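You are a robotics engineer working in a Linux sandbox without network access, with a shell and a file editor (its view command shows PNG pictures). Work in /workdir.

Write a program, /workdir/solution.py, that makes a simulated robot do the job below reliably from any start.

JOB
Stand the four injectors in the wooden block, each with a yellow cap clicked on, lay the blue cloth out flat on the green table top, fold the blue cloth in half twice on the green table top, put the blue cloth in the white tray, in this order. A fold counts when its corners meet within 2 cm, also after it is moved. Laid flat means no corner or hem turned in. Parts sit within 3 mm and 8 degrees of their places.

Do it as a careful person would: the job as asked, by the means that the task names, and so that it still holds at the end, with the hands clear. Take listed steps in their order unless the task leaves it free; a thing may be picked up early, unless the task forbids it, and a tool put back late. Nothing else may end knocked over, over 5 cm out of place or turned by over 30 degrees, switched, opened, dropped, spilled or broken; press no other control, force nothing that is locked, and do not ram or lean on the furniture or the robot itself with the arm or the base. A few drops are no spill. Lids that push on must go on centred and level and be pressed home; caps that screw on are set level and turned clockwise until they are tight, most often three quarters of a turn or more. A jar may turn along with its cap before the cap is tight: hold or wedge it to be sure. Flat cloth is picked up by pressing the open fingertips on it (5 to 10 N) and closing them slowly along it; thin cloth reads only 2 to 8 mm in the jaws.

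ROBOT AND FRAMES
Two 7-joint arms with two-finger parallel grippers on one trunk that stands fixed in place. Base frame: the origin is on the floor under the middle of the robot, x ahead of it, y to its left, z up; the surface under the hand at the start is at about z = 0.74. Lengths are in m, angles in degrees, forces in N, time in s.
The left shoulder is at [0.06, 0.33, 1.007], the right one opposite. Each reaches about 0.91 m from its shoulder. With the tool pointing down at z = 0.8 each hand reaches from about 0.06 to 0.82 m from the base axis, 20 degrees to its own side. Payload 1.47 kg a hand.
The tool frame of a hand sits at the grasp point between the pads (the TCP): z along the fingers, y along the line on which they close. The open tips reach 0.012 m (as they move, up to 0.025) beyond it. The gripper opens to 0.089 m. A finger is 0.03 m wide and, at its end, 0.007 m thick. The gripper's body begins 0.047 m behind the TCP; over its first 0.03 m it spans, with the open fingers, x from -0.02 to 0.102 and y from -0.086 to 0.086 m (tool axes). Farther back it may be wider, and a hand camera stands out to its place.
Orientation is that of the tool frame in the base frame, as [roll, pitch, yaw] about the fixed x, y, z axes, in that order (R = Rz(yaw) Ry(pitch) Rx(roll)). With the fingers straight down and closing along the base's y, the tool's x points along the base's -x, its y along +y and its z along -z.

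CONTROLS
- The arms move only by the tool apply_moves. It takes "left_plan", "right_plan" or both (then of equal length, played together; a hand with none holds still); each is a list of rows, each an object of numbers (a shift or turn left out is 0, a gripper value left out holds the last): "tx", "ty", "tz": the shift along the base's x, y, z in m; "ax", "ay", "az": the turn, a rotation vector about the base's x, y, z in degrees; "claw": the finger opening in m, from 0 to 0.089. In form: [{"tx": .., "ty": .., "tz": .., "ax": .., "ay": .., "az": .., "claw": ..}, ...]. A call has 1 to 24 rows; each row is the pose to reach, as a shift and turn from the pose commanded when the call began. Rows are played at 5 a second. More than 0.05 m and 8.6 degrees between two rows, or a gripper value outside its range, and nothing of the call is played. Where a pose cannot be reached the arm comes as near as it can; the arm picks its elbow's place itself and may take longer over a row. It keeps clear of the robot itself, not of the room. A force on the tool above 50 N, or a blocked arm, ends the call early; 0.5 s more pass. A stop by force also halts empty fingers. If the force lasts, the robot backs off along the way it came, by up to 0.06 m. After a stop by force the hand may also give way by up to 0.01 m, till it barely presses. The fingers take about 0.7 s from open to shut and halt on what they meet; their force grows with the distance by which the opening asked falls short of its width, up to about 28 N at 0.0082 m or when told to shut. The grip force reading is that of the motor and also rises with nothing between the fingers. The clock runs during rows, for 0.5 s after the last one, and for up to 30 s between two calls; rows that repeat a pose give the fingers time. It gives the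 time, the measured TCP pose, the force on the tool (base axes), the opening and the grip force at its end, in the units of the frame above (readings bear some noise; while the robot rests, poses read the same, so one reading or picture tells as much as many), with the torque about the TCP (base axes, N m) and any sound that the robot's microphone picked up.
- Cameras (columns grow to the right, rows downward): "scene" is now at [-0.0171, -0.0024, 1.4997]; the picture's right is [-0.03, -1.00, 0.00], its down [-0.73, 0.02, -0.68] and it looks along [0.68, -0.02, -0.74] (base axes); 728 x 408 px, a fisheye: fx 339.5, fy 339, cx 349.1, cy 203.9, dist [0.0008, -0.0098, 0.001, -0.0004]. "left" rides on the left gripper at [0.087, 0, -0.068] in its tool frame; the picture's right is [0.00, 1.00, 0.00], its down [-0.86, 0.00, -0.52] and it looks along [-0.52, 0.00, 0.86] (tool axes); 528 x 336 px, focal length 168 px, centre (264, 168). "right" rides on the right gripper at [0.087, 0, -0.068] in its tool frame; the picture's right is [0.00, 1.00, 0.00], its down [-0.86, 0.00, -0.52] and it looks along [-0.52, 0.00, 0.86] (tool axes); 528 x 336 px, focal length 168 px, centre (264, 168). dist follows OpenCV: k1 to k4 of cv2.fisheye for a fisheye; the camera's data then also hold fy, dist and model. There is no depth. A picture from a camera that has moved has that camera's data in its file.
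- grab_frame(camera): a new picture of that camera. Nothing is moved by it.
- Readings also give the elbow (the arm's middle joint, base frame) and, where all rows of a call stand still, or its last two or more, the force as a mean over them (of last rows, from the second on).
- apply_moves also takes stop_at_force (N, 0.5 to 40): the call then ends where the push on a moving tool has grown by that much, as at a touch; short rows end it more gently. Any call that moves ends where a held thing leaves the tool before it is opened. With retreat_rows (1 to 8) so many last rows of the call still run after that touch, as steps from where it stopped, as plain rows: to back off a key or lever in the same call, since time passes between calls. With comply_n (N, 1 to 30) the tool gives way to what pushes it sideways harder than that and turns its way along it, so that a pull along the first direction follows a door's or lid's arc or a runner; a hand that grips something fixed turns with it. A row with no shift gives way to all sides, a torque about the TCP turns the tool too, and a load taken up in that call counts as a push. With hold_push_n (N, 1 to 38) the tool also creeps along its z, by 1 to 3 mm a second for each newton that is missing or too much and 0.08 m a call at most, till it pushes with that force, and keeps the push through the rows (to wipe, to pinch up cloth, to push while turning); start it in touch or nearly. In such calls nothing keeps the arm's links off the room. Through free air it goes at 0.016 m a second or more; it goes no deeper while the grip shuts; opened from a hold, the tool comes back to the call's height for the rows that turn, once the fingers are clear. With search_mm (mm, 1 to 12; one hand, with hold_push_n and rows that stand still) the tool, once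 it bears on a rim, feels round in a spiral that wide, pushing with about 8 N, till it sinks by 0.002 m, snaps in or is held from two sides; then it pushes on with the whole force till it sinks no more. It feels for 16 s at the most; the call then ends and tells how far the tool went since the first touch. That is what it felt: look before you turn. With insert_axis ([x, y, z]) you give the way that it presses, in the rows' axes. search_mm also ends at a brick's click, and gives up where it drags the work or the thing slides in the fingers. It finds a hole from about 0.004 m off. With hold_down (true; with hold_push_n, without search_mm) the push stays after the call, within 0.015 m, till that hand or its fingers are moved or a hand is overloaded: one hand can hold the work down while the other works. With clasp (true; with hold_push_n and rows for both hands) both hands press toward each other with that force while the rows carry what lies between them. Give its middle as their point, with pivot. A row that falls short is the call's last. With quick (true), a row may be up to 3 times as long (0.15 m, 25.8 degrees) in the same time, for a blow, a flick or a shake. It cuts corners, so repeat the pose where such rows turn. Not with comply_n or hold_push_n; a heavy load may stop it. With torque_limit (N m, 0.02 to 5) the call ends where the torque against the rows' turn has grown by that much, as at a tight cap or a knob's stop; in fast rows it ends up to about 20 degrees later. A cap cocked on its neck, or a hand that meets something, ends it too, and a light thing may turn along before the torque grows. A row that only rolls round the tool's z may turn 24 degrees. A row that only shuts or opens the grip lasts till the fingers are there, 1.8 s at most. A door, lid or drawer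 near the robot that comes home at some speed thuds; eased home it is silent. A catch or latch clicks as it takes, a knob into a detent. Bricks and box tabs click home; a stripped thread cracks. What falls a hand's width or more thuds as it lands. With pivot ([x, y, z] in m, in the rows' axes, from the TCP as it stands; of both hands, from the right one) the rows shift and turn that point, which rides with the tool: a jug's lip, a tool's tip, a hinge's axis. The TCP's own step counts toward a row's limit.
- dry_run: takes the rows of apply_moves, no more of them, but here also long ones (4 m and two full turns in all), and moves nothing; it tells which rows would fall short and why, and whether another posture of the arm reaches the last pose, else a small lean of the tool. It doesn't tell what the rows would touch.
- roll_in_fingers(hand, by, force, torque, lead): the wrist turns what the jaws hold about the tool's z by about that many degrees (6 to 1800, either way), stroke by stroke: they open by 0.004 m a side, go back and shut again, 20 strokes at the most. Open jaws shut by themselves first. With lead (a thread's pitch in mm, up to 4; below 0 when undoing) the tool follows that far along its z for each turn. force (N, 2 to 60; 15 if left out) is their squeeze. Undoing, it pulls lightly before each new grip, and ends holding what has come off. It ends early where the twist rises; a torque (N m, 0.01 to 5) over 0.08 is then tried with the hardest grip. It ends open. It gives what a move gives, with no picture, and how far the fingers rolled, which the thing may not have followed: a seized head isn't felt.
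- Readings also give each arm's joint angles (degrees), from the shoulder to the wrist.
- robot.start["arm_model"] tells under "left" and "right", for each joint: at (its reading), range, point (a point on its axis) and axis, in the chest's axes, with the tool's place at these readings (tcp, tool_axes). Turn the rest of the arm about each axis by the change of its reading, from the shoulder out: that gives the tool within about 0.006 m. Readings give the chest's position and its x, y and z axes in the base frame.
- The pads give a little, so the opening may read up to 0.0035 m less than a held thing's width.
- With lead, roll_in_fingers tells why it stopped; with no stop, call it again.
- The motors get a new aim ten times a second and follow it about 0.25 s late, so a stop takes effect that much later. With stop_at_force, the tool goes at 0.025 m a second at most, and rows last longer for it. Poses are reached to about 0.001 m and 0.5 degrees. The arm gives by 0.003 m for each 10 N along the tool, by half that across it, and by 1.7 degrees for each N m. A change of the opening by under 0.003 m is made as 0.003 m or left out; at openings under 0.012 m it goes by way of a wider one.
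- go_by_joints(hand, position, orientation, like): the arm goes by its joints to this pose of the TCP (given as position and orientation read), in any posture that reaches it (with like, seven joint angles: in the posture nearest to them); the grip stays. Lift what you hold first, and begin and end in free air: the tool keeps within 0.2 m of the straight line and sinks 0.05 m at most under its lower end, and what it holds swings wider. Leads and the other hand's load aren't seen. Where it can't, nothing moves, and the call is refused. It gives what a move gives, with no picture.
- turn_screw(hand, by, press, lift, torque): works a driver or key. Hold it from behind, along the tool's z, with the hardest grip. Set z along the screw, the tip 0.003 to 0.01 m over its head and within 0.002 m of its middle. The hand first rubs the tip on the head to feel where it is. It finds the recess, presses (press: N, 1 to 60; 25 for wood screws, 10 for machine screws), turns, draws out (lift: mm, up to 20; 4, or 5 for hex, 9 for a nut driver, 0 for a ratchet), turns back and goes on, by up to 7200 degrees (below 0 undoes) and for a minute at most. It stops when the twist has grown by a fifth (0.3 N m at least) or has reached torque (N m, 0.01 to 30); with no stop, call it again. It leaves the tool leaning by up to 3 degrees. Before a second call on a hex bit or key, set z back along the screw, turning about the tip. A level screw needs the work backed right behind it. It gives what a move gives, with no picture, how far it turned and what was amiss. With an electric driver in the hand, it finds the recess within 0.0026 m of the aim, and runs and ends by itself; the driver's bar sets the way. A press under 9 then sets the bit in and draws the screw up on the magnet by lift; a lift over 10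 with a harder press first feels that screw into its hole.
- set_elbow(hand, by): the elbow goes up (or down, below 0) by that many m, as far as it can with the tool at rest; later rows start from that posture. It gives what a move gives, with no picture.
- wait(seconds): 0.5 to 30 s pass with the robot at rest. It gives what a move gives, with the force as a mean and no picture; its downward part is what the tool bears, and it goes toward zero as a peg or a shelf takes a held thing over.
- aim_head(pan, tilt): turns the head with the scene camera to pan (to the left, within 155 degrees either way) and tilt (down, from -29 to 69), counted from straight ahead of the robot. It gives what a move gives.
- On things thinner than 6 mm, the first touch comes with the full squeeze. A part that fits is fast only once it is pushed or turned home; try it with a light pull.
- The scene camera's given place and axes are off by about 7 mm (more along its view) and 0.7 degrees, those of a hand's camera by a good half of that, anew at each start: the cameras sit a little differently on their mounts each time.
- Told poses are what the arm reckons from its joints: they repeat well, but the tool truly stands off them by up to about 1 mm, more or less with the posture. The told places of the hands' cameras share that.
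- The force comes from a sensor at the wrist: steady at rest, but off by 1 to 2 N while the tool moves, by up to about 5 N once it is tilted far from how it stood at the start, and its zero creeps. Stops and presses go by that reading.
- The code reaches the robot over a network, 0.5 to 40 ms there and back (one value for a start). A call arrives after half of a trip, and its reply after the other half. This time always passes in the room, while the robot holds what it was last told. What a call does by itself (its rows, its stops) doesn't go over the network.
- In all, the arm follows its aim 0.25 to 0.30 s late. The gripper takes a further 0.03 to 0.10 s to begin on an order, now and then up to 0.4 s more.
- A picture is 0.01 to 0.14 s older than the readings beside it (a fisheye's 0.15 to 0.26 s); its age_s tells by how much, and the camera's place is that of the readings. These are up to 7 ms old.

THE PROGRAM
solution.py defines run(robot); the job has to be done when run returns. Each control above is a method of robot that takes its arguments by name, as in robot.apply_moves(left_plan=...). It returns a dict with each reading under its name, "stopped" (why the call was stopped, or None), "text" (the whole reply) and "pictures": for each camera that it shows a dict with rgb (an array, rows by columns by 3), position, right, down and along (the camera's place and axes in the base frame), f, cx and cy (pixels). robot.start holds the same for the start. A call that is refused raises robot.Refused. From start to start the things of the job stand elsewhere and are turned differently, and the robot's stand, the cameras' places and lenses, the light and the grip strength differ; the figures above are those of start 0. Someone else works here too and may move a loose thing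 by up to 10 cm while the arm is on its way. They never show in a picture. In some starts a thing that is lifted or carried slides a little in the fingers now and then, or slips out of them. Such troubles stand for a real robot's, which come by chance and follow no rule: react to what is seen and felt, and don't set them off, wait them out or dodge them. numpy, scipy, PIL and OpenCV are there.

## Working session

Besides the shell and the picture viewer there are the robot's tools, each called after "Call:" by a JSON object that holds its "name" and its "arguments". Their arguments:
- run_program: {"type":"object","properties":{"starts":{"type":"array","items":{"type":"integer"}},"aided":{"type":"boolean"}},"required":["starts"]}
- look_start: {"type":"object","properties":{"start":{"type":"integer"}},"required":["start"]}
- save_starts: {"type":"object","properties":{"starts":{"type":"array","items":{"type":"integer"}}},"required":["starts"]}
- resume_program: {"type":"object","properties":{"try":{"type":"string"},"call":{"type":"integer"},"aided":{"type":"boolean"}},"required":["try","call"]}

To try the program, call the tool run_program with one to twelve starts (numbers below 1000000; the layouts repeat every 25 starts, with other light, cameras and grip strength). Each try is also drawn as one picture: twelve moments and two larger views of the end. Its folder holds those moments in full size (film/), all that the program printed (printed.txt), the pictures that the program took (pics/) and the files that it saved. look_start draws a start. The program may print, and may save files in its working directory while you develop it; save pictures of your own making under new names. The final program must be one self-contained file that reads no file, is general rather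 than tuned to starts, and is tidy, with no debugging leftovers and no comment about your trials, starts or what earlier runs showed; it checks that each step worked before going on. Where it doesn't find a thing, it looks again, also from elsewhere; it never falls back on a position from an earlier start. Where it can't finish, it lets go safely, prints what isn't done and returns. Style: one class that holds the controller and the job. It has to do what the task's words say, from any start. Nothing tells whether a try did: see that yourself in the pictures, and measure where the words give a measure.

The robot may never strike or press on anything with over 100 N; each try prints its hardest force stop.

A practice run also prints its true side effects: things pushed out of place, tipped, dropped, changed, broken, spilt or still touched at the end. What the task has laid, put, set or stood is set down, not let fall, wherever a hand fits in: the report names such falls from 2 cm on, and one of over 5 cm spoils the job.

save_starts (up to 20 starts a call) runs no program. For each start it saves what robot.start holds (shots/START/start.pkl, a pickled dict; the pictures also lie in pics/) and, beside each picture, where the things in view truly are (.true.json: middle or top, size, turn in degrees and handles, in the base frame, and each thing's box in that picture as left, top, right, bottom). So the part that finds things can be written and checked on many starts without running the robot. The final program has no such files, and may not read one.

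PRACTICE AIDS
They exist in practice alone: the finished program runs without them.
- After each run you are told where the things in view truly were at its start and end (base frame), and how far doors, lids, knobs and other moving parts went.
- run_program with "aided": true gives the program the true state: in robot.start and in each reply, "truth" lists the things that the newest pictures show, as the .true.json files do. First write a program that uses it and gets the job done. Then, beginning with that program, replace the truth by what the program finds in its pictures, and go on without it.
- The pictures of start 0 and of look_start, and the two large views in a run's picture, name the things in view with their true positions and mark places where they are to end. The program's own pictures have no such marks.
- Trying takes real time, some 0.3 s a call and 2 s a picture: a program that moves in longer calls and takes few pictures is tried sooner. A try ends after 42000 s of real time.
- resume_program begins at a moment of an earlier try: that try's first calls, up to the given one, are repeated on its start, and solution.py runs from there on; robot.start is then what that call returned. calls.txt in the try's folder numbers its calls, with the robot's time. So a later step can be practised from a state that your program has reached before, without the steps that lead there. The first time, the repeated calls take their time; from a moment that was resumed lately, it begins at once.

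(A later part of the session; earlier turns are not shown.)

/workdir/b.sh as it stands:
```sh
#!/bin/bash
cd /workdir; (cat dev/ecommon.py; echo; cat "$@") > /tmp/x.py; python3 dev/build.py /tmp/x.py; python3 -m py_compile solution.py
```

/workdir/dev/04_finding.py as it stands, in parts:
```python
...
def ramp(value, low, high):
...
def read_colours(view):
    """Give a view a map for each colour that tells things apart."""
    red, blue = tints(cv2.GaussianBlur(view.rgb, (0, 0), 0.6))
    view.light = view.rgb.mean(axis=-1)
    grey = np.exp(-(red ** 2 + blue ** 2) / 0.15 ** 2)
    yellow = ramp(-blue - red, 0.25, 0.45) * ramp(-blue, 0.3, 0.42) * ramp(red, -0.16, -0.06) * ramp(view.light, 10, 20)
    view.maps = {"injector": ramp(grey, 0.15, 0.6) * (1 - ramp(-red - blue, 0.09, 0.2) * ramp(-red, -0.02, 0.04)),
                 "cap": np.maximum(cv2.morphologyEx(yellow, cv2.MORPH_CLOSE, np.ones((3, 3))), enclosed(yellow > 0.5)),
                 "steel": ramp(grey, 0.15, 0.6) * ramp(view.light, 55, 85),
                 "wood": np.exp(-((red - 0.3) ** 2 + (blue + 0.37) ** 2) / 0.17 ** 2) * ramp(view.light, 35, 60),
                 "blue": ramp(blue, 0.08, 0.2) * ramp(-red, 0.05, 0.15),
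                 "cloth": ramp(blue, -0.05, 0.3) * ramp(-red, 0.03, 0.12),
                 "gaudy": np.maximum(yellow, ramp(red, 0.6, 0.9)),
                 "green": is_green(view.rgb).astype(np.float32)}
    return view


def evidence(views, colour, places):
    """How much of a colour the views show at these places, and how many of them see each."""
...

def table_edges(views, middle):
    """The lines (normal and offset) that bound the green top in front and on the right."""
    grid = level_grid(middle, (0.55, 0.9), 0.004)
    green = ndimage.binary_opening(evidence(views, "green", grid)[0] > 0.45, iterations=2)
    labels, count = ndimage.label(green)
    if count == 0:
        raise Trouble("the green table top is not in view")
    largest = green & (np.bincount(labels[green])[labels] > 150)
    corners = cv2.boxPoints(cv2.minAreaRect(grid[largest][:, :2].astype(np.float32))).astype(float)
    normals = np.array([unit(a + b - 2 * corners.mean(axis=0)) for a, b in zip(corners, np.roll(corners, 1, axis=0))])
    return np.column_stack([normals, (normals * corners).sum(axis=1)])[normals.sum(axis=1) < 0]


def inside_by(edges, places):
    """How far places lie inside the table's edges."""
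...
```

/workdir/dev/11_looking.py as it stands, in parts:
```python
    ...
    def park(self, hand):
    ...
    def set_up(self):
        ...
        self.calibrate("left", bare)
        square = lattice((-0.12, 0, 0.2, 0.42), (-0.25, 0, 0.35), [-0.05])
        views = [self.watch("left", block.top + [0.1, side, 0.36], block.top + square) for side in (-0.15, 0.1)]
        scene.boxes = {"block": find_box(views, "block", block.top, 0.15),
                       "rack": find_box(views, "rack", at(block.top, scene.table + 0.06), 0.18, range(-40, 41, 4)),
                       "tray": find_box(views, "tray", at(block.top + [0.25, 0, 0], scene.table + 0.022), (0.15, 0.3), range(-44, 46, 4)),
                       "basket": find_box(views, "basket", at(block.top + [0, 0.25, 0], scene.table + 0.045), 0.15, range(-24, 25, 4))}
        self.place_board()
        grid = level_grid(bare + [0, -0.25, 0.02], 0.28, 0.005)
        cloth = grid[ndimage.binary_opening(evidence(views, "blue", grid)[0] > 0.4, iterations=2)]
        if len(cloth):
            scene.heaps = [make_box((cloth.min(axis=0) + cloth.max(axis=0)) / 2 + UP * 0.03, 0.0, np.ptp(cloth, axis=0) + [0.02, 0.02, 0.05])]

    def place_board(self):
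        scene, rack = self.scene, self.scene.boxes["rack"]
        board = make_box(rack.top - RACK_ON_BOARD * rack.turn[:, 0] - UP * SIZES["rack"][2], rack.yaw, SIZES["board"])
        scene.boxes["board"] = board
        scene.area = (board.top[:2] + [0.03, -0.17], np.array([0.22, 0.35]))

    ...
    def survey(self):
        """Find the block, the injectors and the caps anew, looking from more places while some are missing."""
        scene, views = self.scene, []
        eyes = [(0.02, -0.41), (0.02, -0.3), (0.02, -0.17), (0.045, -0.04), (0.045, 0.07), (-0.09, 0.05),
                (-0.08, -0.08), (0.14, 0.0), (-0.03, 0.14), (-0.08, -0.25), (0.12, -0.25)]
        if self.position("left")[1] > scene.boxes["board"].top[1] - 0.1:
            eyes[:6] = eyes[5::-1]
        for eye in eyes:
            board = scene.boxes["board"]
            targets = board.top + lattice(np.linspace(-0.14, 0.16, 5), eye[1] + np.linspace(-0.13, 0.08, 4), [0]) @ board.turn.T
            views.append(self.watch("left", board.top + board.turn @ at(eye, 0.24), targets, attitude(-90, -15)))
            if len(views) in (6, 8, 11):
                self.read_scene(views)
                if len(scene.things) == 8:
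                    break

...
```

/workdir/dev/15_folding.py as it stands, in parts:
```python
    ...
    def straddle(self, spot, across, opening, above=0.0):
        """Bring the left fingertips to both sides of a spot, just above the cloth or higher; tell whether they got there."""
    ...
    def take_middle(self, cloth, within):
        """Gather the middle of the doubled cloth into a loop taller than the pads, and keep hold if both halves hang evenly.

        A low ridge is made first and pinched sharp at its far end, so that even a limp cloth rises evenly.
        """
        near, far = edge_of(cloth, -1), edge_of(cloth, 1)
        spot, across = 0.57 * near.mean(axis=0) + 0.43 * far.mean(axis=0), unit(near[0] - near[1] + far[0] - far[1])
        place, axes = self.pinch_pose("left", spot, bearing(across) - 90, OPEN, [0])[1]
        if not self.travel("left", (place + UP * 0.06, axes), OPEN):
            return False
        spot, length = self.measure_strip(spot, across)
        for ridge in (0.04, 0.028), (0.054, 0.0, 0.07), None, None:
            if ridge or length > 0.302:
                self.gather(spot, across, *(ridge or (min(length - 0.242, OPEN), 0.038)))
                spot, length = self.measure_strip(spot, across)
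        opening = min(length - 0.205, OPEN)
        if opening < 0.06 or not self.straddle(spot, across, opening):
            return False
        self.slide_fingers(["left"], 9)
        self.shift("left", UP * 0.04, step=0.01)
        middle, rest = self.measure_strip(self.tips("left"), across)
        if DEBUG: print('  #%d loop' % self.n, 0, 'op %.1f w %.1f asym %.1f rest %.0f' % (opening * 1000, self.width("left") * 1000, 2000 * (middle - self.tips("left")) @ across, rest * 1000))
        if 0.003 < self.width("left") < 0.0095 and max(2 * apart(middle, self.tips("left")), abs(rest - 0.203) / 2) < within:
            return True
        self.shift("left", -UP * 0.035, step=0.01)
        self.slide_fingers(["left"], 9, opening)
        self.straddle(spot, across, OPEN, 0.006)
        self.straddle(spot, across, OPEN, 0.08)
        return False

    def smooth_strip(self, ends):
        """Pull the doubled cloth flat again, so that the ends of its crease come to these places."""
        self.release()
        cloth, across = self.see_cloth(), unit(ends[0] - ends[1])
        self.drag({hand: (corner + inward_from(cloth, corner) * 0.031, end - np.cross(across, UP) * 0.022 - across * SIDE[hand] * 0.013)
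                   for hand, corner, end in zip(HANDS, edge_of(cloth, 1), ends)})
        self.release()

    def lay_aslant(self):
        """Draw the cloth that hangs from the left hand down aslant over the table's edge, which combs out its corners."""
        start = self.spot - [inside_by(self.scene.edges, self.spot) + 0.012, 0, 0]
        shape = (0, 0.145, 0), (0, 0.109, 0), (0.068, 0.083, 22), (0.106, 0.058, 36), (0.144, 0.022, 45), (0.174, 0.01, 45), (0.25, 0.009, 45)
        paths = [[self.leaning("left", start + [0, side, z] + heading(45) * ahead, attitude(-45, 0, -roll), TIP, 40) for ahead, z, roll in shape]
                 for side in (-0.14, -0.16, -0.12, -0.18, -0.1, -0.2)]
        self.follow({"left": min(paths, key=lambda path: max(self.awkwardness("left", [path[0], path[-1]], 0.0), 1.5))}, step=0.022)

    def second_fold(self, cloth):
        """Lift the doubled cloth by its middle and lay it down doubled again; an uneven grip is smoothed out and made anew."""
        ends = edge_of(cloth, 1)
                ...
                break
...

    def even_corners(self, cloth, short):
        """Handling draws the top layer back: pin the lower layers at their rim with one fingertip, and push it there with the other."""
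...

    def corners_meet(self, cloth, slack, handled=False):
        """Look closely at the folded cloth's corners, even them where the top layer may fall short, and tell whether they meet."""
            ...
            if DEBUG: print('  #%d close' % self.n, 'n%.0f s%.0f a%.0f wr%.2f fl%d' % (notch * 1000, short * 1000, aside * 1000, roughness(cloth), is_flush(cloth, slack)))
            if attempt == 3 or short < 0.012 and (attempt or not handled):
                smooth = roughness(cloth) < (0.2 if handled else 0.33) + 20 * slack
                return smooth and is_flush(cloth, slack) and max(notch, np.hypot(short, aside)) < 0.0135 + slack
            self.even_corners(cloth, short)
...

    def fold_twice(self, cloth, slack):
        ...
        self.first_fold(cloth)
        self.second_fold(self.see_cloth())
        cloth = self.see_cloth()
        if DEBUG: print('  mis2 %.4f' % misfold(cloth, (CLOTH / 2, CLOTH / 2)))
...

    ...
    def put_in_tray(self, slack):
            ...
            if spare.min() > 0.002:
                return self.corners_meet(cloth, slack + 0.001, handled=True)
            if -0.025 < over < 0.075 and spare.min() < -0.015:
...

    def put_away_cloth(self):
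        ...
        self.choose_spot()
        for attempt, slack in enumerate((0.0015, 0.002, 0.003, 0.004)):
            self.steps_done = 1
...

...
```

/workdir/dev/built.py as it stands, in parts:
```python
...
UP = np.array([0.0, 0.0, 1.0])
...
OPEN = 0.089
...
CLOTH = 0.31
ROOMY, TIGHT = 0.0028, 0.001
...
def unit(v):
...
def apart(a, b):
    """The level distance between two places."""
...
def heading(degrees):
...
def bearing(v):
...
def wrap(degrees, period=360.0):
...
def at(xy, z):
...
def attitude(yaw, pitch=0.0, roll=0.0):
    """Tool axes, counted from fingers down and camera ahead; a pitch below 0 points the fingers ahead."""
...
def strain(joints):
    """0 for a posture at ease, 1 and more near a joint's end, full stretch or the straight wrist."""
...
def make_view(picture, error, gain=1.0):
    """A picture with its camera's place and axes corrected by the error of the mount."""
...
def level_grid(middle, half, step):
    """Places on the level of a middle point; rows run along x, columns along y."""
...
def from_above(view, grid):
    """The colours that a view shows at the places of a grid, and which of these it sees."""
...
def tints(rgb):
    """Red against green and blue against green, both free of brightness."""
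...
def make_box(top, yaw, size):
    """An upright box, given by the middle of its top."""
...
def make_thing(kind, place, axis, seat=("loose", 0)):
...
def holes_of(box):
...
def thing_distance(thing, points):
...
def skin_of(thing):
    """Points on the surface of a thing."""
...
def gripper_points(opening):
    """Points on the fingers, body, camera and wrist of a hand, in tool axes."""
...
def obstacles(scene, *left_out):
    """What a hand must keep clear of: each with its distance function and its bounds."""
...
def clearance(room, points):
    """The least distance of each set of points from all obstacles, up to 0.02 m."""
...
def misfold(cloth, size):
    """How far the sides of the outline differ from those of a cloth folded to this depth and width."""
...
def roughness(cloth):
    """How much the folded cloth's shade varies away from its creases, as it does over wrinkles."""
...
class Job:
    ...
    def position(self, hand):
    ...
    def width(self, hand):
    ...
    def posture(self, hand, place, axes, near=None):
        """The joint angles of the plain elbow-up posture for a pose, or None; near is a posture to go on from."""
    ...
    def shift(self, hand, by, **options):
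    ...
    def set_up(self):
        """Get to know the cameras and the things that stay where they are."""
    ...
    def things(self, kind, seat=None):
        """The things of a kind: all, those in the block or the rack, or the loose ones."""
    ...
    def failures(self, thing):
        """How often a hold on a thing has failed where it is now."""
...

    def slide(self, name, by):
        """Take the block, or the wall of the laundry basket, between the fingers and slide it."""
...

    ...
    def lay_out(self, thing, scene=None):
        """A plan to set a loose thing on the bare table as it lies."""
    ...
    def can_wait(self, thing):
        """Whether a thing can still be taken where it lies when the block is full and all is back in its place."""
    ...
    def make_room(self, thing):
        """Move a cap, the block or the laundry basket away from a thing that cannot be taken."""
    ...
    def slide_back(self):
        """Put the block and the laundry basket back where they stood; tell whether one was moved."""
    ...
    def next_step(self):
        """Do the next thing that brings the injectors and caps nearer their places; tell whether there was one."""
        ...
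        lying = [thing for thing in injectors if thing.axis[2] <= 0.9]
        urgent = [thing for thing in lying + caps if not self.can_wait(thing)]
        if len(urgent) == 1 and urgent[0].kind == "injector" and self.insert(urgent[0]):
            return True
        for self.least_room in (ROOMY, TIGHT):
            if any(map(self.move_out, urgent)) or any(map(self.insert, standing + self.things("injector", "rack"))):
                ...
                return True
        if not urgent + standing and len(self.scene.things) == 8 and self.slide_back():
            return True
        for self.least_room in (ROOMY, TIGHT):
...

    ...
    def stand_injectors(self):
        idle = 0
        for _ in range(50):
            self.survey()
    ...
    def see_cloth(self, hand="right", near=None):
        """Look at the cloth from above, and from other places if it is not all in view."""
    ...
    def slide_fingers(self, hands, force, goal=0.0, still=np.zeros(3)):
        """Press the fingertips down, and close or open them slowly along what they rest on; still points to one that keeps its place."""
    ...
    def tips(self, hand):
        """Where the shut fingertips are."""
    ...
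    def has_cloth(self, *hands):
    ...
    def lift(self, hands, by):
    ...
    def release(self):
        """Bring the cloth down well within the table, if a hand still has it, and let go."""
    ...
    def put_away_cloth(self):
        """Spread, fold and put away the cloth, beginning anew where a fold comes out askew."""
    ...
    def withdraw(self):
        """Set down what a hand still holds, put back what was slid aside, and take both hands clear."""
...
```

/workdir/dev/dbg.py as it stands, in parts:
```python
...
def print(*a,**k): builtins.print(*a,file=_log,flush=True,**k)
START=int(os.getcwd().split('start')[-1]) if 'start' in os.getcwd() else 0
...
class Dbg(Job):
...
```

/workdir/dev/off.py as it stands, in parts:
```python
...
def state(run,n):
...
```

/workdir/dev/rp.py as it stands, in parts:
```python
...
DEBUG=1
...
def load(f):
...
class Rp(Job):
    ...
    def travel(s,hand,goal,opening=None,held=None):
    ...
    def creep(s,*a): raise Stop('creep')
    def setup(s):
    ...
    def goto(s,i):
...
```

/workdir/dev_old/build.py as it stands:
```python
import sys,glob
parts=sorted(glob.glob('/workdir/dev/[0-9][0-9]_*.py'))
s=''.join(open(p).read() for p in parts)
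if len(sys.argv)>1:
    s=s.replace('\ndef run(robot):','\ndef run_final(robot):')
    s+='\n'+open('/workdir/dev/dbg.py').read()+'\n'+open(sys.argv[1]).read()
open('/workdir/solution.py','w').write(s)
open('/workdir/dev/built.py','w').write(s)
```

```bash
cd /workdir && python3 - <<'E'
def sub(p,a,b):
    s=open(p).read(); assert s.count(a)==1,(p,a,s.count(a)); open(p,'w').write(s.replace(a,b))
sub('dev/04_finding.py','''def table_edges(views, middle):''','''def find_heaps(views, colour, grid, rise, margin):
    """A box round the places of a grid that show a colour, with its top so far above them; none if there are none."""
    places = grid[ndimage.binary_opening(evidence(views, colour, grid)[0] > 0.4, iterations=3)]
    if not len(places):
        return []
    return [make_box((places.min(axis=0) + places.max(axis=0)) / 2 + UP * rise, 0.0, np.ptp(places, axis=0) + [2 * margin, 2 * margin, 0.05])]


def table_edges(views, middle):''')
sub('dev/11_looking.py','''        grid = level_grid(bare + [0, -0.25, 0.02], 0.28, 0.005)
        cloth = grid[ndimage.binary_opening(evidence(views, "blue", grid)[0] > 0.4, iterations=2)]
        if len(cloth):
            scene.heaps = [make_box((cloth.min(axis=0) + cloth.max(axis=0)) / 2 + UP * 0.03, 0.0, np.ptp(cloth, axis=0) + [0.02, 0.02, 0.05])]
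''','''        beyond_basket = level_grid(at(scene.boxes["basket"].top + [0.24, 0, 0], scene.table + 0.028), (0.1, 0.2), 0.003)
        scene.heaps = (find_heaps(views, "blue", level_grid(bare + [0, -0.25, 0.02], 0.28, 0.004), 0.03, 0.01)
                       + find_heaps(views[1:], "gaudy", beyond_basket, 0.0, 0.001))
''')
sub('dev/11_looking.py','[0.03, -0.17], np.array([0.22, 0.35])','[0.09, -0.17], np.array([0.28, 0.35])')
sub('dev/11_looking.py','(-0.08, -0.25), (0.12, -0.25)]','(-0.08, -0.25), (0.12, -0.25), (0.22, -0.15), (0.22, 0.1)]')
sub('dev/11_looking.py','(6, 8, 11)','(6, 8, 11, 13)')
# cloth
p='dev/15_folding.py'; s=open(p).read()
a=s.index('    def smooth_strip'); b=s.index('    def lay_aslant'); s=s[:a]+s[b:]
a=s.index('    def second_fold'); b=s.index('    def even_corners')
s=s[:a]+'''    def second_fold(self, cloth, within):
        """Lift the doubled cloth by its middle and lay it down doubled again; tell whether the grip was even and held."""
        if DEBUG: print('  mis1 %.4f' % misfold(cloth, (CLOTH / 2, CLOTH)))
        self.park("right")
        held = misfold(cloth, (CLOTH / 2, CLOTH)) < 0.02 and self.take_middle(cloth, within)
        if held:
            self.lift(["left"], UP * 0.11)
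            held = self.has_cloth("left")
        if held:
            self.lay_aslant()
        self.release()
        return held

'''+s[b:]
open(p,'w').write(s)
sub(p,'''        if 0.003 < self.width("left") < 0.0095 and max(2 * apart(middle, self.tips("left")), abs(rest - 0.203) / 2) < within:
            return True
        self.shift("left", -UP * 0.035, step=0.01)
        self.slide_fingers(["left"], 9, opening)
        self.straddle(spot, across, OPEN, 0.006)
        self.straddle(spot, across, OPEN, 0.08)
        return False
''','''        return 0.003 < self.width("left") < 0.0095 and max(2 * apart(middle, self.tips("left")), abs(rest - 0.203) / 2) < within
''')
sub(p,'and keep hold if both halves hang evenly.','and tell whether both halves hang evenly.')
sub(p,'def corners_meet(self, cloth, slack, handled=False):','def corners_meet(self, cloth, slack):')
sub(p,'''            if attempt == 3 or short < 0.012 and (attempt or not handled):
                smooth = roughness(cloth) < (0.2 if handled else 0.33) + 20 * slack
''','''            if attempt == 3 or short < 0.012:
                smooth = roughness(cloth) < 0.33 + 20 * slack
''')
sub(p,'slack + 0.001, handled=True)','slack + 0.001)')
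sub(p,'''        self.second_fold(self.see_cloth())
''','''        if not self.second_fold(self.see_cloth(), 4 * slack):
            return False
''')
sub(p,'(0.0015, 0.002, 0.003, 0.004)','(0.0015, 0.0015, 0.0016, 0.0018, 0.002, 0.003, 0.004)')
E
cat > /tmp/r5.py <<'E'
exec(open('/workdir/dev/rp.py').read())
j=Rp(sys.argv[1]).setup(); b=j.scene.boxes['board']; print(b.top,b.yaw,[(h.top-h.half-b.top,2*h.half) for h in j.scene.heaps])
for k in map(int,sys.argv[2:]):
    j.goto(k)
    try: print('step',j.next_step())
    except (Stop,IndexError,AssertionError) as e: print('stop',e)
E
rm /tmp/setup_159_start2[03].pkl; (python3 /tmp/r5.py 159_start20 16 > /tmp/a.txt 2>&1 & python3 /tmp/r5.py 159_start23 94 > /tmp/b.txt 2>&1; wait); cat /tmp/a.txt /tmp/b.txt | cut -c1-200
```

```text
cal right [ 0.0005 -0.0032  0.0014  0.0028 -0.0006 -0.0027]
cal left [ 0.0009 -0.     -0.0054  0.0103  0.0013 -0.0016]
[0.5804 0.3247 0.752 ] -0.07560309563091253 [(array([-0.1556, -0.8049,  0.013 ]), array([0.268, 0.296, 0.05 ])), (array([ 0.2597,  0.1053, -0.009 ]), array([0.023, 0.023, 0.05 ]))]
#22 6 views blk [0.572  0.3243 0.802 ] bsk [0.571 0.599 0.785] [('i', 'rack', 2)]
     injector [0.4895 0.28   0.7644] [-0.2314  0.9729  0.    ] 0.14
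     injector [0.6777 0.2209 0.7965] [-0.0429 -0.0944  0.9946] 0.21
     injector [0.6883 0.4379 0.7524] [0.9999 0.0105 0.    ] 0.10
     cap [0.8602 0.4435 0.7485] [-0.9842  0.1772 -0.    ] 0.16
     cap [0.5129 0.418  0.759 ] [0. 0. 1.] 0.15
     cap [0.641  0.3531 0.759 ] [0. 0. 1.] 0.15
     cap [0.5211 0.3232 0.759 ] [0. 0. 1.] 0.05
  plan injector [0.4895 0.28   0.7644] ('loose', 0) room 0.0028 future c0.7 along 0.019 E0 [-77.  10.   0.]
  plan injector [0.6883 0.4379 0.7524] ('loose', 0) room 0.0028 future c3.7 along 0.038 E0 [  1.   0. -15.]
  plan cap [0.8602 0.4435 0.7485] ('loose', 0) room 0.0028 future None
  plan cap [0.5129 0.418  0.759 ] ('loose', 0) room 0.0028 future c0.4 along 0.000 E0 [ 0. 10.  0.]
  plan cap [0.641  0.3531 0.759 ] ('loose', 0) room 0.0028 future c1.0 along 0.000 E0 [0. 0. 0.]
  plan cap [0.5211 0.3232 0.759 ] ('loose', 0) room 0.0028 future c0.4 along 0.000 E0 [ 0. 10.  0.]
   (pic 22 off 0.345)
   (pic 23 off 0.235)
   (pic 24 off 0.253)
  refit cap [-0.0005 -0.0018  0.    ] [-0.9957 -0.0929 -0.    ] mis 0.15 sure 0.06 True
  plan cap [0.8606 0.4421 0.7485] ('loose', 0) room 0.0028  None
   (pic 25 off 0.311)
   (pic 26 off 0.214)
  plan injector [0.6785 0.2209 0.7967] ('block', 0) room 0.0028  c0.1 along 0.019 E0 [48. -5.  0.]
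   (pic 27 off 0.112)
  hover [0.0106 0.0008 0.    ] mis 0.49 False
step True
cal right [-0.0028  0.0013 -0.0042  0.0009 -0.0048  0.0004]
cal left [ 0.0004 -0.0017 -0.0055  0.0053 -0.0115 -0.0027]
[0.5799 0.3749 0.752 ] -0.04071654427642708 [(array([-0.1325, -0.7655,  0.013 ]), array([0.212, 0.22 , 0.05 ]))]
   (pic 93 off 0.251)
#100 6 views blk [0.5144 0.3752 0.802 ] bsk [0.5694 0.6492 0.785 ] [('i', 'block', 0), ('i', 'block', 1), ('i', 'block', 2)]
     injector [0.6759 0.4875 0.7524] [0.9976 0.0692 0.    ] 0.10
     cap [0.4347 0.3488 0.747 ] [0. 0. 1.] 0.11
     cap [0.4692 0.2375 0.747 ] [-0. -0. -1.] 0.09
     cap [0.455  0.3951 0.759 ] [0. 0. 1.] 0.09
     cap [0.5947 0.18   0.747 ] [0. 0. 1.] 0.14
  plan injector [0.6759 0.4875 0.7524] ('loose', 0) room 0.0028 future None
  plan cap [0.4347 0.3488 0.747 ] ('loose', 0) room 0.0028 future c4.4 along 0.000 E0 [165.   0.   0.]
  plan cap [0.4692 0.2375 0.747 ] ('loose', 0) room 0.0028 future c0.5 along 0.000 E0 [-30.  10.   0.]
  plan cap [0.455  0.3951 0.759 ] ('loose', 0) room 0.0028 future c0.4 along 0.000 E0 [ 0. 10.  0.]
   (pic 100 off 0.116)
   (pic 101 off 0.174)
  plan injector [0.6749 0.4875 0.7524] ('block', 3) room 0.0028  None
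  plan injector [0.6749 0.4875 0.7524] ('loose', 0) room 0.0028  None
  slide basket [-0.0004  0.04    0.    ] 0.02 [0.5708 0.5073 0.799 ]
stop creep
```

```bash
cd /workdir && cat > /tmp/sub.py <<'E'
def sub(p,a,b):
    p='/workdir/dev/'+p+'.py'; s=open(p).read(); assert s.count(a)==1,(p,a,s.count(a)); open(p,'w').write(s.replace(a,b))
E
python3 - <<'E'
exec(open('/tmp/sub.py').read())
sub('04_finding','''                 "gaudy":''','''                 "orange": ramp(red, 0.38, 0.52),
                 "gaudy":''')
sub('11_looking','views[1:], "gaudy"','views[1:], "orange"')
E
cat > /tmp/r6.py <<'E'
exec(open('/workdir/dev/rp.py').read())
DEBUG=0
for run in sys.argv[1:]:
    j=Rp(run).setup(); b=j.scene.boxes['board']; scene=j.scene
    views=[read_colours(make_view(load(j.files[i]),j.mounts['left'],j.gains['left'])) for i in (14,15)]
    g=level_grid(at(scene.boxes["basket"].top + [0.24, 0, 0], scene.table + 0.028), (0.1, 0.2), 0.003)
    H=find_heaps(views[1:], "orange", g, 0.0, 0.001); H2=find_heaps(views[:1], "orange", g, 0.0, 0.001)
    print(run,[(h.top-h.half-b.top,2*h.half) for h in H+H2], tints(from_above(views[1],(b.top+[0.18,0.17,0.016])[None,None])[0])[0])
    f='/tmp/setup_%s.pkl'%run; m=pickle.load(open(f,'rb')); m[2].heaps=m[2].heaps[:1]+H; pickle.dump(m,open(f,'wb'))
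E
python3 /tmp/r6.py 159_start{15,16,17,18,19,20,21,22,23,24}; python3 - <<'E'
import json,glob,numpy as np,cv2,os
fs=sorted(glob.glob('/workdir/runs/159_start20/pics/*.png'),key=lambda f:int(os.path.basename(f).split('_')[0]))
sc=[]
for f in fs[3:]:
    d=json.load(open(f[:-3]+'json')); p=np.array(d['position']); v=np.array([0.78,0.45,0.75])-p
    if v@d['along']/np.linalg.norm(v)>0.75: sc.append((np.linalg.norm(v),tuple(p.round(2)),f))
seen={}
for s in sorted(sc): seen.setdefault(s[1],s)
L=list(seen.values())[:4]; print(L)
cv2.imwrite('/workdir/pics/m.png',cv2.resize(np.vstack([np.hstack([cv2.imread(x[2]) for x in L[i:i+2]]) for i in (0,2)]),None,fx=1.4,fy=1.4))
E
```

```text
159_start15 [(array([ 0.1327,  0.1267, -0.009 ]), array([0.197, 0.221, 0.05 ])), (array([ 0.1327,  0.1207, -0.009 ]), array([0.197, 0.284, 0.05 ]))] [[0.5451]]
159_start16 [(array([ 0.133 ,  0.1265, -0.009 ]), array([0.197, 0.218, 0.05 ])), (array([ 0.133 ,  0.1205, -0.009 ]), array([0.197, 0.287, 0.05 ]))] [[0.5383]]
159_start17 [(array([ 0.1335,  0.1271, -0.009 ]), array([0.197, 0.221, 0.05 ])), (array([ 0.1335,  0.1181, -0.009 ]), array([0.197, 0.29 , 0.05 ]))] [[0.5493]]
159_start18 [(array([ 0.1325,  0.1269, -0.009 ]), array([0.197, 0.221, 0.05 ])), (array([ 0.1325,  0.1209, -0.009 ]), array([0.197, 0.287, 0.05 ]))] [[0.5444]]
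159_start19 [(array([ 0.1329,  0.1262, -0.009 ]), array([0.197, 0.209, 0.05 ])), (array([ 0.1329,  0.1172, -0.009 ]), array([0.197, 0.173, 0.05 ]))] [[0.5599]]
159_start20 [(array([ 0.1337,  0.1263, -0.009 ]), array([0.197, 0.224, 0.05 ])), (array([ 0.1337,  0.1173, -0.009 ]), array([0.197, 0.29 , 0.05 ]))] [[0.535]]
159_start21 [(array([ 0.133 ,  0.1299, -0.009 ]), array([0.197, 0.209, 0.05 ])), (array([ 0.136 ,  0.1209, -0.009 ]), array([0.194, 0.281, 0.05 ]))] [[0.5132]]
159_start22 [(array([ 0.1327,  0.1271, -0.009 ]), array([0.197, 0.215, 0.05 ])), (array([ 0.1327,  0.1181, -0.009 ]), array([0.197, 0.293, 0.05 ]))] [[0.5878]]
159_start23 [(array([ 0.1355,  0.1203, -0.009 ]), array([0.194, 0.221, 0.05 ])), (array([ 0.1355,  0.1173, -0.009 ]), array([0.194, 0.284, 0.05 ]))] [[0.4998]]
159_start24 [(array([ 0.132 ,  0.1289, -0.009 ]), array([0.197, 0.206, 0.05 ])), (array([ 0.132 ,  0.1199, -0.009 ]), array([0.197, 0.284, 0.05 ]))] [[0.5068]]
[(np.float64(0.13351707755938935), (np.float64(0.81), np.float64(0.47), np.float64(0.88)), '/workdir/runs/159_start20/pics/2328_left.png'), (np.float64(0.13357290144336909), (np.float64(0.81), np.float64(0.48), np.float64(0.88)), '/workdir/runs/159_start20/pics/2038_left.png'), (np.float64(0.1660224081261322), (np.float64(0.7), np.float64(0.52), np.float64(0.88)), '/workdir/runs/159_start20/pics/1068_left.png'), (np.float64(0.16765589759981608), (np.float64(0.76), np.float64(0.44), np.float64(0.92)), '/workdir/runs/159_start20/pics/2030_left.png')]
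```

View /workdir/pics/m.png

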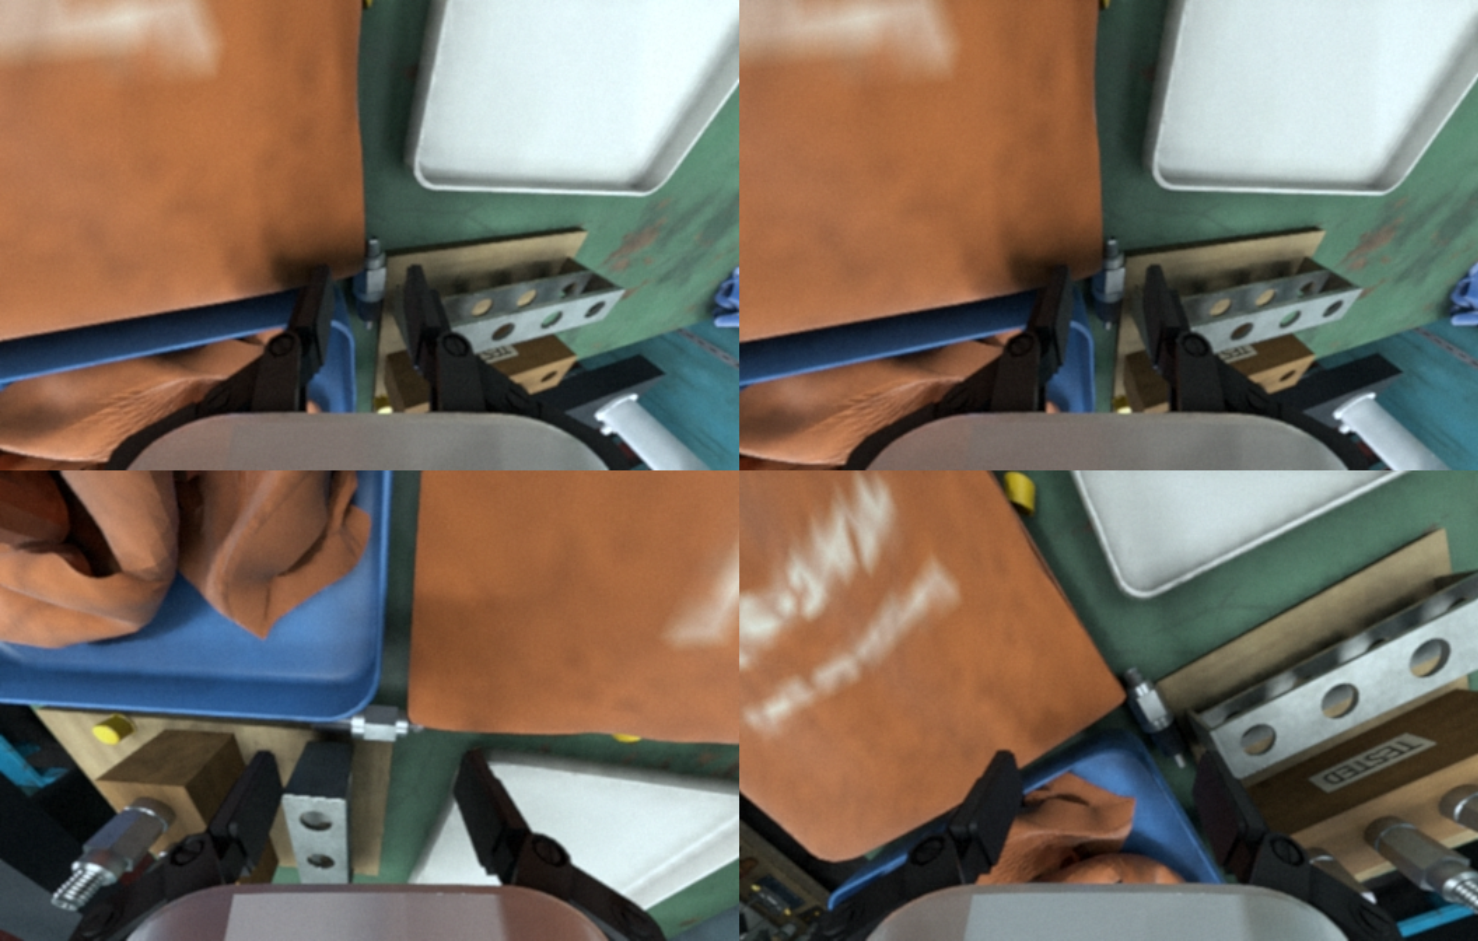

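```bash
cd /workdir && python3 - <<'E'
exec(open('/tmp/sub.py').read())
sub('04_finding','ramp(red, 0.38, 0.52)','ramp(red, 0.35, 0.47)')
sub('12_handling','''    def slide(self, name, by):''','''    def nudge_pose(self, thing, by):
        """The cost, the pose and the downward force for the shut fingertips to move a thing: from behind it, or on its top."""
        room, skin, way = obstacles(self.scene, thing), skin_of(thing), unit(by)
        shifts, best = np.linspace(0, 1, 12)[:, None, None] * by, (np.inf, None, 0)
        if clearance(room, skin + shifts).min() < min(clearance(room, skin), 0) - 0.002:
            return best
        rear = at(thing.place + way * ((skin - thing.place) @ way).min(), skin[:, 2].min() + 0.006)
        top = at(thing.place + thing.axis * 0.014 * (thing.kind == "injector"), skin[:, 2].max())
        touches = (rear - way * 0.014, 0), (rear - way * 0.021, 0), (top, 6)
        for (spot, force), pitch, aside in product(touches, (0, -15, -30, -42), (0, 0.0025, -0.0025, 0.005, -0.005)):
            axes = attitude(wrap(bearing(way), 180), pitch)
            body = gripper_points(0.0) @ axes.T
            place = spot + axes[:, 1] * aside - body[body[:, 2] < body[:, 2].min() + 0.0005].mean(axis=0)
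            gap = clearance(room, place + body + shifts).min()
            if gap > TIGHT and (force or thing_distance(thing, place + body).min() > 0.004):
                effort = max(strain(self.posture("left", place + part * by, axes)) for part in (0, 1))
                cost = effort ** 2 + abs(pitch) / 60 + 100 * abs(aside) - 400 * min(gap, 0.004) + force / (3 if thing.kind == "cap" else 12)
                best = (cost, (place, axes), force) if effort < 1.15 and cost < best[0] else best
        return best

    def nudge(self, thing):
        """Push or draw a lying thing that cannot be taken toward a place where it can; tell whether that was tried."""
        if thing.kind == "injector" and abs(thing.axis[2]) > 0.3:
            return False
        scene, options = Record(**{**vars(self.scene), "things": [other for other in self.scene.things if other is not thing]}), []
        turns = range(0, 360, 10) if thing.kind == "cap" else bearing(thing.axis) + np.array([0, 4, -4, 180, 184, 176])
        for turn, length in product(turns, (0.04, 0.06, 0.08, 0.1, 0.12)):
            moved = make_thing(thing.kind, thing.place + heading(turn) * length, thing.axis)
            cost, pose, force = self.nudge_pose(thing, moved.place - thing.place)
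            if pose is not None and inside_by(scene.edges, moved.place) > 0.06:
                ring = moved.place + np.array([heading(angle) * 0.03 for angle in range(0, 360, 15)])
                openness = (clearance(obstacles(scene), ring[:, None]) > 0.004).mean()
                options.append((cost + 10 * apart(moved.place, self.chest) - 5 * openness, moved, pose, force))
        if not options:
            return False

        def prospect(option):
            plan = self.lay_out(option[1], scene)
            return 0.3 * option[0] + (plan.cost if plan else 10)

        _, moved, (place, axes), force = min(sorted(options, key=lambda option: option[0])[:10], key=prospect)
        if DEBUG: print('  nudge', thing.kind, thing.place, moved.place - thing.place, place, axes[:, 2], force, len(options))
        self.failed.append((thing.place, axes))
        if self.travel("left", (place + UP * 0.03, axes), 0.0):
            if force:
                self.creep(place - UP * 0.004, 3, 0.003)
                self.shift("left", moved.place - thing.place, step=0.005, hold_push_n=force, stop_at_force=15)
            elif self.creep(place, 4, 0.003) < 0.005:
                self.shift("left", moved.place - thing.place, step=0.005, stop_at_force=8)
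            if DEBUG: print('   nudged', self.position("left") - place, self.force("left"), self.state["stopped"])
            self.shift("left", UP * 0.05, step=0.015)
        return True

    def slide(self, name, by):''')
sub('13_injectors','''        urgent = [thing for thing in lying + caps if not self.can_wait(thing)]
''','''        urgent = [thing for thing in lying + caps if not self.can_wait(thing)]
        if any(self.make_room(thing) or self.nudge(thing) for thing in injectors + caps if self.failures(thing) % 4 == 3):
            return True
''')
sub('13_injectors','''        if not urgent + standing and len(self.scene.things) == 8 and self.slide_back():
''','''        if any(map(self.nudge, urgent)) or not urgent + standing and len(self.scene.things) == 8 and self.slide_back():
''')
sub('13_injectors','''                return True
        return False

    def injectors_done''','''                return True
        return any(self.nudge(thing) for thing in lying + caps if self.lay_out(thing) is None)

    def injectors_done''')
sub('13_injectors','for _ in range(50):','for _ in range(60):')
E
cat > /tmp/r7.py <<'E'
exec(open('/workdir/dev/rp.py').read())
import time
j=Rp(sys.argv[1]).setup(); j.goto(int(sys.argv[2])); b=j.scene.boxes
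b['basket']=make_box(b['basket'].top+[0,0.04,0],b['basket'].yaw,2*b['basket'].half)
j.scene.things=[t for t in j.scene.things if t.seat[0]!='rack']
j.least_room=TIGHT
for t in list(j.scene.things):
    if t.seat[0]=='loose' and t.place[1]-b['board'].top[1]>0.105:
        print('now',j.lay_out(t) is not None); t0=time.time()
        try: print(j.nudge(t))
        except Stop: print('ok',time.time()-t0)
        j.scene.things=[o for o in j.scene.things if o is not t]
E
(python3 /tmp/r7.py 159_start20 16 > /tmp/a.txt 2>&1 & python3 /tmp/r7.py 159_start23 94 > /tmp/b.txt 2>&1; wait); cat /tmp/a.txt /tmp/b.txt | grep -v '^     ' | sed "s/('loose', 0) room//" | cut -c1-200
```

```text
#22 6 views blk [0.572  0.3243 0.802 ] bsk [0.571 0.599 0.785] [('i', 'rack', 2)]
  plan injector [0.6883 0.4379 0.7524]  0.001  c2.0 along 0.007 E1 [91.  0.  4.]
now True
  plan injector [0.5685 0.445  0.7524]  0.001 future c1.3 along 0.007 E1 [-89.   0.  -4.]
  plan injector [0.5884 0.4439 0.7524]  0.001 future c1.3 along 0.007 E1 [-89.   0.  -4.]
  plan injector [0.6084 0.4427 0.7524]  0.001 future c1.3 along 0.007 E1 [-89.   0.  -4.]
  plan injector [0.5683 0.4367 0.7524]  0.001 future c1.3 along 0.007 E1 [-89. -15.  -4.]
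  plan injector [0.5883 0.4369 0.7524]  0.001 future c1.3 along 0.007 E1 [-89. -15.  -4.]
  plan injector [0.6083 0.4371 0.7524]  0.001 future c1.3 along 0.007 E1 [-89. -15.  -4.]
  plan injector [0.6283 0.4373 0.7524]  0.001 future c1.3 along 0.007 E1 [-89. -15.  -4.]
  plan injector [0.6284 0.4415 0.7524]  0.001 future c1.3 along 0.007 E1 [-89. -15.  -4.]
  plan injector [0.6483 0.4375 0.7524]  0.001 future c1.9 along 0.007 E1 [-89.   0.  -4.]
  plan injector [0.6483 0.4403 0.7524]  0.001 future c1.9 along 0.007 E1 [-89.   0.  -4.]
  nudge injector [0.6883 0.4379 0.7524] [-0.1198  0.0071  0.    ] [0.7023 0.4381 0.7887] [ 0.  0. -1.] 6 23
ok 7.637062072753906
  plan cap [0.8602 0.4435 0.7485]  0.001  None
now False
  plan cap [0.8208 0.4365 0.7485]  0.001 future None
  nudge cap [0.8602 0.4435 0.7485] [-0.0394 -0.0069  0.    ] [0.862  0.4387 0.7855] [ 0.4924  0.0868 -0.866 ] 6 1
ok 3.7094740867614746
   (pic 93 off 0.230)
#100 6 views blk [0.5144 0.3752 0.802 ] bsk [0.5694 0.6492 0.785 ] [('i', 'block', 0), ('i', 'block', 1), ('i', 'block', 2)]
  plan injector [0.6759 0.4875 0.7524]  0.001  None
now False
  plan injector [0.5559 0.4875 0.7524]  0.001 future c1.3 along 0.007 E1 [-86. -15.  -4.]
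  plan injector [0.5759 0.4875 0.7524]  0.001 future c1.3 along 0.007 E1 [-86. -15.  -4.]
  plan injector [0.5959 0.4875 0.7524]  0.001 future c1.3 along 0.007 E1 [-86. -15.  -4.]
  plan injector [0.6159 0.4875 0.7524]  0.001 future c1.3 along 0.007 E1 [-86. -15.  -4.]
  plan injector [0.5762 0.4805 0.7524]  0.001 future c1.2 along 0.019 E0 [  4.   0. -15.]
  plan injector [0.6359 0.4875 0.7524]  0.001 future c1.3 along 0.007 E1 [-86. -15.  -4.]
  plan injector [0.5961 0.4819 0.7524]  0.001 future c1.2 along 0.019 E0 [  4.   0. -15.]
  plan injector [0.6161 0.4833 0.7524]  0.001 future c1.3 along 0.012 E0 [  4.   0. -15.]
  plan injector [0.6363 0.4819 0.7524]  0.001 future c1.3 along 0.007 E1 [-86. -15.  -4.]
  plan injector [0.636  0.4847 0.7524]  0.001 future c1.3 along 0.007 E1 [-86. -15.  -4.]
  nudge injector [0.6759 0.4875 0.7524] [-0.12    0.0001  0.    ] [0.6899 0.4884 0.7887] [ 0.  0. -1.] 6 10
ok 5.031229257583618
```

```bash
cd /workdir && cat > /tmp/r8.py <<'E'
exec(open('/workdir/dev/rp.py').read())
j=Rp('159_start20').setup(); j.goto(16); t=j.things('cap')[0]; room=obstacles(j.scene,t); print(j.scene.boxes['tray'].top,j.scene.boxes['tray'].yaw)
for pitch in (-25,-30,-36,-42,-48):
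  for back in (0.014,0.021):
    out=[]
    for aside in (0.004,0.0055,0.007):
        axes=attitude(0,pitch); body=gripper_points(0.0)@axes.T; place=at(t.place+[0.008+back,-aside,0],0.746)-body[body[:,2]<body[:,2].min()+0.0005].mean(0)
        out.append([round(1000*clearance(room,place+body-[d,0,0]).item(),1) for d in (0,0.05,0.1,0.12)])
    print(pitch,back,out,round(thing_distance(t,place+body).min()*1000,1),round(strain(j.posture('left',place,axes)),2))
j.scene.things=[o for o in j.scene.things if o.kind=='cap' and o is not t]
for j.least_room in (ROOMY,TIGHT):
  for p in ((0.78,0.44),(0.76,0.4425),(0.74,0.4425),(0.74,0.435)):
    j.lay_out(make_thing('cap',at(p,t.place[2]),t.axis))
E
python3 /tmp/r8.py | grep -v '^     '
```

```text
#22 6 views blk [0.572  0.3243 0.802 ] bsk [0.571 0.599 0.785] [('i', 'rack', 2)]
[0.8756 0.291  0.762 ] -5.095989461210995
-25 0.014 [[-0.4, -0.4, -0.4, -0.4], [1.1, 1.1, 1.1, 1.1], [2.6, 2.6, 2.6, 2.6]] 9.1 inf
-25 0.021 [[-0.4, -0.4, -0.4, -0.4], [1.1, 1.1, 1.1, 1.1], [2.6, 2.6, 2.6, 2.6]] 15.6 inf
-30 0.014 [[-0.4, -0.4, -0.4, -0.4], [1.1, 1.1, 1.1, 1.1], [2.6, 2.6, 2.6, 2.6]] 8.0 1.07
-30 0.021 [[-0.4, -0.4, -0.4, -0.4], [1.1, 1.1, 1.1, 1.1], [2.6, 2.6, 2.6, 2.6]] 13.8 inf
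-36 0.014 [[-0.4, -0.4, -0.4, -0.4], [1.1, 1.1, 1.1, 1.1], [2.6, 2.6, 2.3, 1.6]] 6.7 0.96
-36 0.021 [[-0.4, -0.4, -0.4, -0.4], [1.1, 1.1, 1.1, 1.1], [2.6, 2.6, 2.6, 1.6]] 11.7 0.88
-42 0.014 [[-0.4, -0.4, -0.4, -0.4], [1.1, 1.1, 1.1, 1.1], [2.6, 2.6, 1.7, 1.6]] 5.5 1.32
-42 0.021 [[-0.4, -0.4, -0.4, -0.4], [1.1, 1.1, 1.1, 1.1], [2.6, 2.6, 2.4, 1.6]] 9.5 1.27
-48 0.014 [[-0.4, -0.4, -4.5, -4.6], [1.1, 1.1, -3.0, -3.1], [2.6, 2.6, -1.5, -1.6]] 4.4 1.54
-48 0.021 [[-0.4, -0.4, -4.4, -4.6], [1.1, 1.1, -2.9, -3.1], [2.6, 2.6, -1.4, -1.6]] 7.4 1.52
  plan cap [0.78   0.44   0.7485] ('loose', 0) room 0.0028  None
  plan cap [0.76   0.4425 0.7485] ('loose', 0) room 0.0028  None
  plan cap [0.74   0.4425 0.7485] ('loose', 0) room 0.0028  None
  plan cap [0.74   0.435  0.7485] ('loose', 0) room 0.0028  c1.5 along 0.000 E1 [80. -0. -4.]
  plan cap [0.78   0.44   0.7485] ('loose', 0) room 0.001  None
  plan cap [0.76   0.4425 0.7485] ('loose', 0) room 0.001  None
  plan cap [0.74   0.4425 0.7485] ('loose', 0) room 0.001  None
  plan cap [0.74   0.435  0.7485] ('loose', 0) room 0.001  c1.5 along 0.000 E1 [80. -0. -4.]
```

```bash
cd /workdir && python3 - <<'E'
exec(open('/tmp/sub.py').read())
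sub('12_handling','(0, -15, -30, -42), (0, 0.0025, -0.0025, 0.005, -0.005)','(0, -12, -24, -36), (0, 0.002, -0.002, 0.0045, -0.0045, 0.007, -0.007)')
sub('12_handling','range(0, 360, 10) if thing.kind == "cap"','range(0, 360, 5) if thing.kind == "cap"')
sub('12_handling','cost + 10 * apart(moved.place, self.chest) - 5 * openness','cost + 20 * max(apart(moved.place, self.chest), 0.78) + 4 * length - 5 * openness')
sub('12_handling','100 * abs(aside) - 400 * min(gap, 0.004)','100 * abs(aside) - 200 * min(gap, 0.003)')
E
(python3 /tmp/r7.py 159_start20 16 > /tmp/a.txt 2>&1 & python3 /tmp/r7.py 159_start23 94 > /tmp/b.txt 2>&1; wait); cat /tmp/a.txt /tmp/b.txt | grep -E 'nudge|ok|plan cap' | sed "s/('loose', 0) room//" | cut -c1-200
cat > dev/e60.py <<'E'
def run(robot):
    j=Dbg(robot); j.limit=1500; j.until=T0+3200
    try:
        j.set_up()
        if START in (18,20,23,45,48):
            j.stand_injectors(); print('> injectors done')
        else:
            j.scene.things=[make_thing('injector',h+UP*0.005,UP,(n,i)) for n in ('block','rack') for i,h in enumerate(holes_of(j.scene.boxes[n]))]
            j.put_away_cloth(); print('> cloth done'); j.withdraw()
    except Exception:
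        import traceback; print('>>',traceback.format_exc()[-300:])
    print('DONE',j.n)
    if START==18: raise RuntimeError('experiment build, not a final program')
E
./b.sh dev/e60.py; cat dev/build.py | head -80
```

```text
  nudge injector [0.6883 0.4379 0.7524] [-0.0799  0.0047  0.    ] [0.7023 0.4381 0.7887] [ 0.  0. -1.] 6 22
ok 8.045023679733276
  plan cap [0.8602 0.4435 0.7485]  0.001  None
  plan cap [0.7402 0.4435 0.7485]  0.001 future None
  plan cap [0.7407 0.433  0.7485]  0.001 future c1.3 along 0.000 E1 [80. -0. -4.]
  plan cap [0.7606 0.4348 0.7485]  0.001 future None
  plan cap [0.7602 0.4435 0.7485]  0.001 future None
  plan cap [0.7805 0.4365 0.7485]  0.001 future None
  plan cap [0.8012 0.433  0.7485]  0.001 future None
  plan cap [0.7802 0.4435 0.7485]  0.001 future None
  plan cap [0.8005 0.4382 0.7485]  0.001 future None
  plan cap [0.8002 0.4435 0.7485]  0.001 future None
  plan cap [0.8202 0.4435 0.7485]  0.001 future None
  nudge cap [0.8602 0.4435 0.7485] [-0.1195 -0.0105  0.    ] [0.8647 0.4368 0.7853] [ 0.4052  0.0354 -0.9135] 6 16
ok 14.43747329711914
  nudge injector [0.6759 0.4875 0.7524] [-0.08  0.    0.  ] [0.6899 0.4884 0.7887] [ 0.  0. -1.] 6 10
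ok 5.164394378662109
import sys,glob,re
parts=sorted(glob.glob('/workdir/dev/[0-9][0-9]_*.py'))
s=''.join(open(p).read() for p in parts)
if len(sys.argv)>1:
    s=s.replace('\ndef run(robot):','\ndef run_final(robot):')
    s+='\n'+open('/workdir/dev/dbg.py').read()+'\n'+open(sys.argv[1]).read()
else:
    s=''.join(l for l in s.splitlines(True) if not re.match(r'\s*if DEBUG\b',l))
open('/workdir/solution.py','w').write(s)
open('/workdir/dev/built.py','w').write(s)
```

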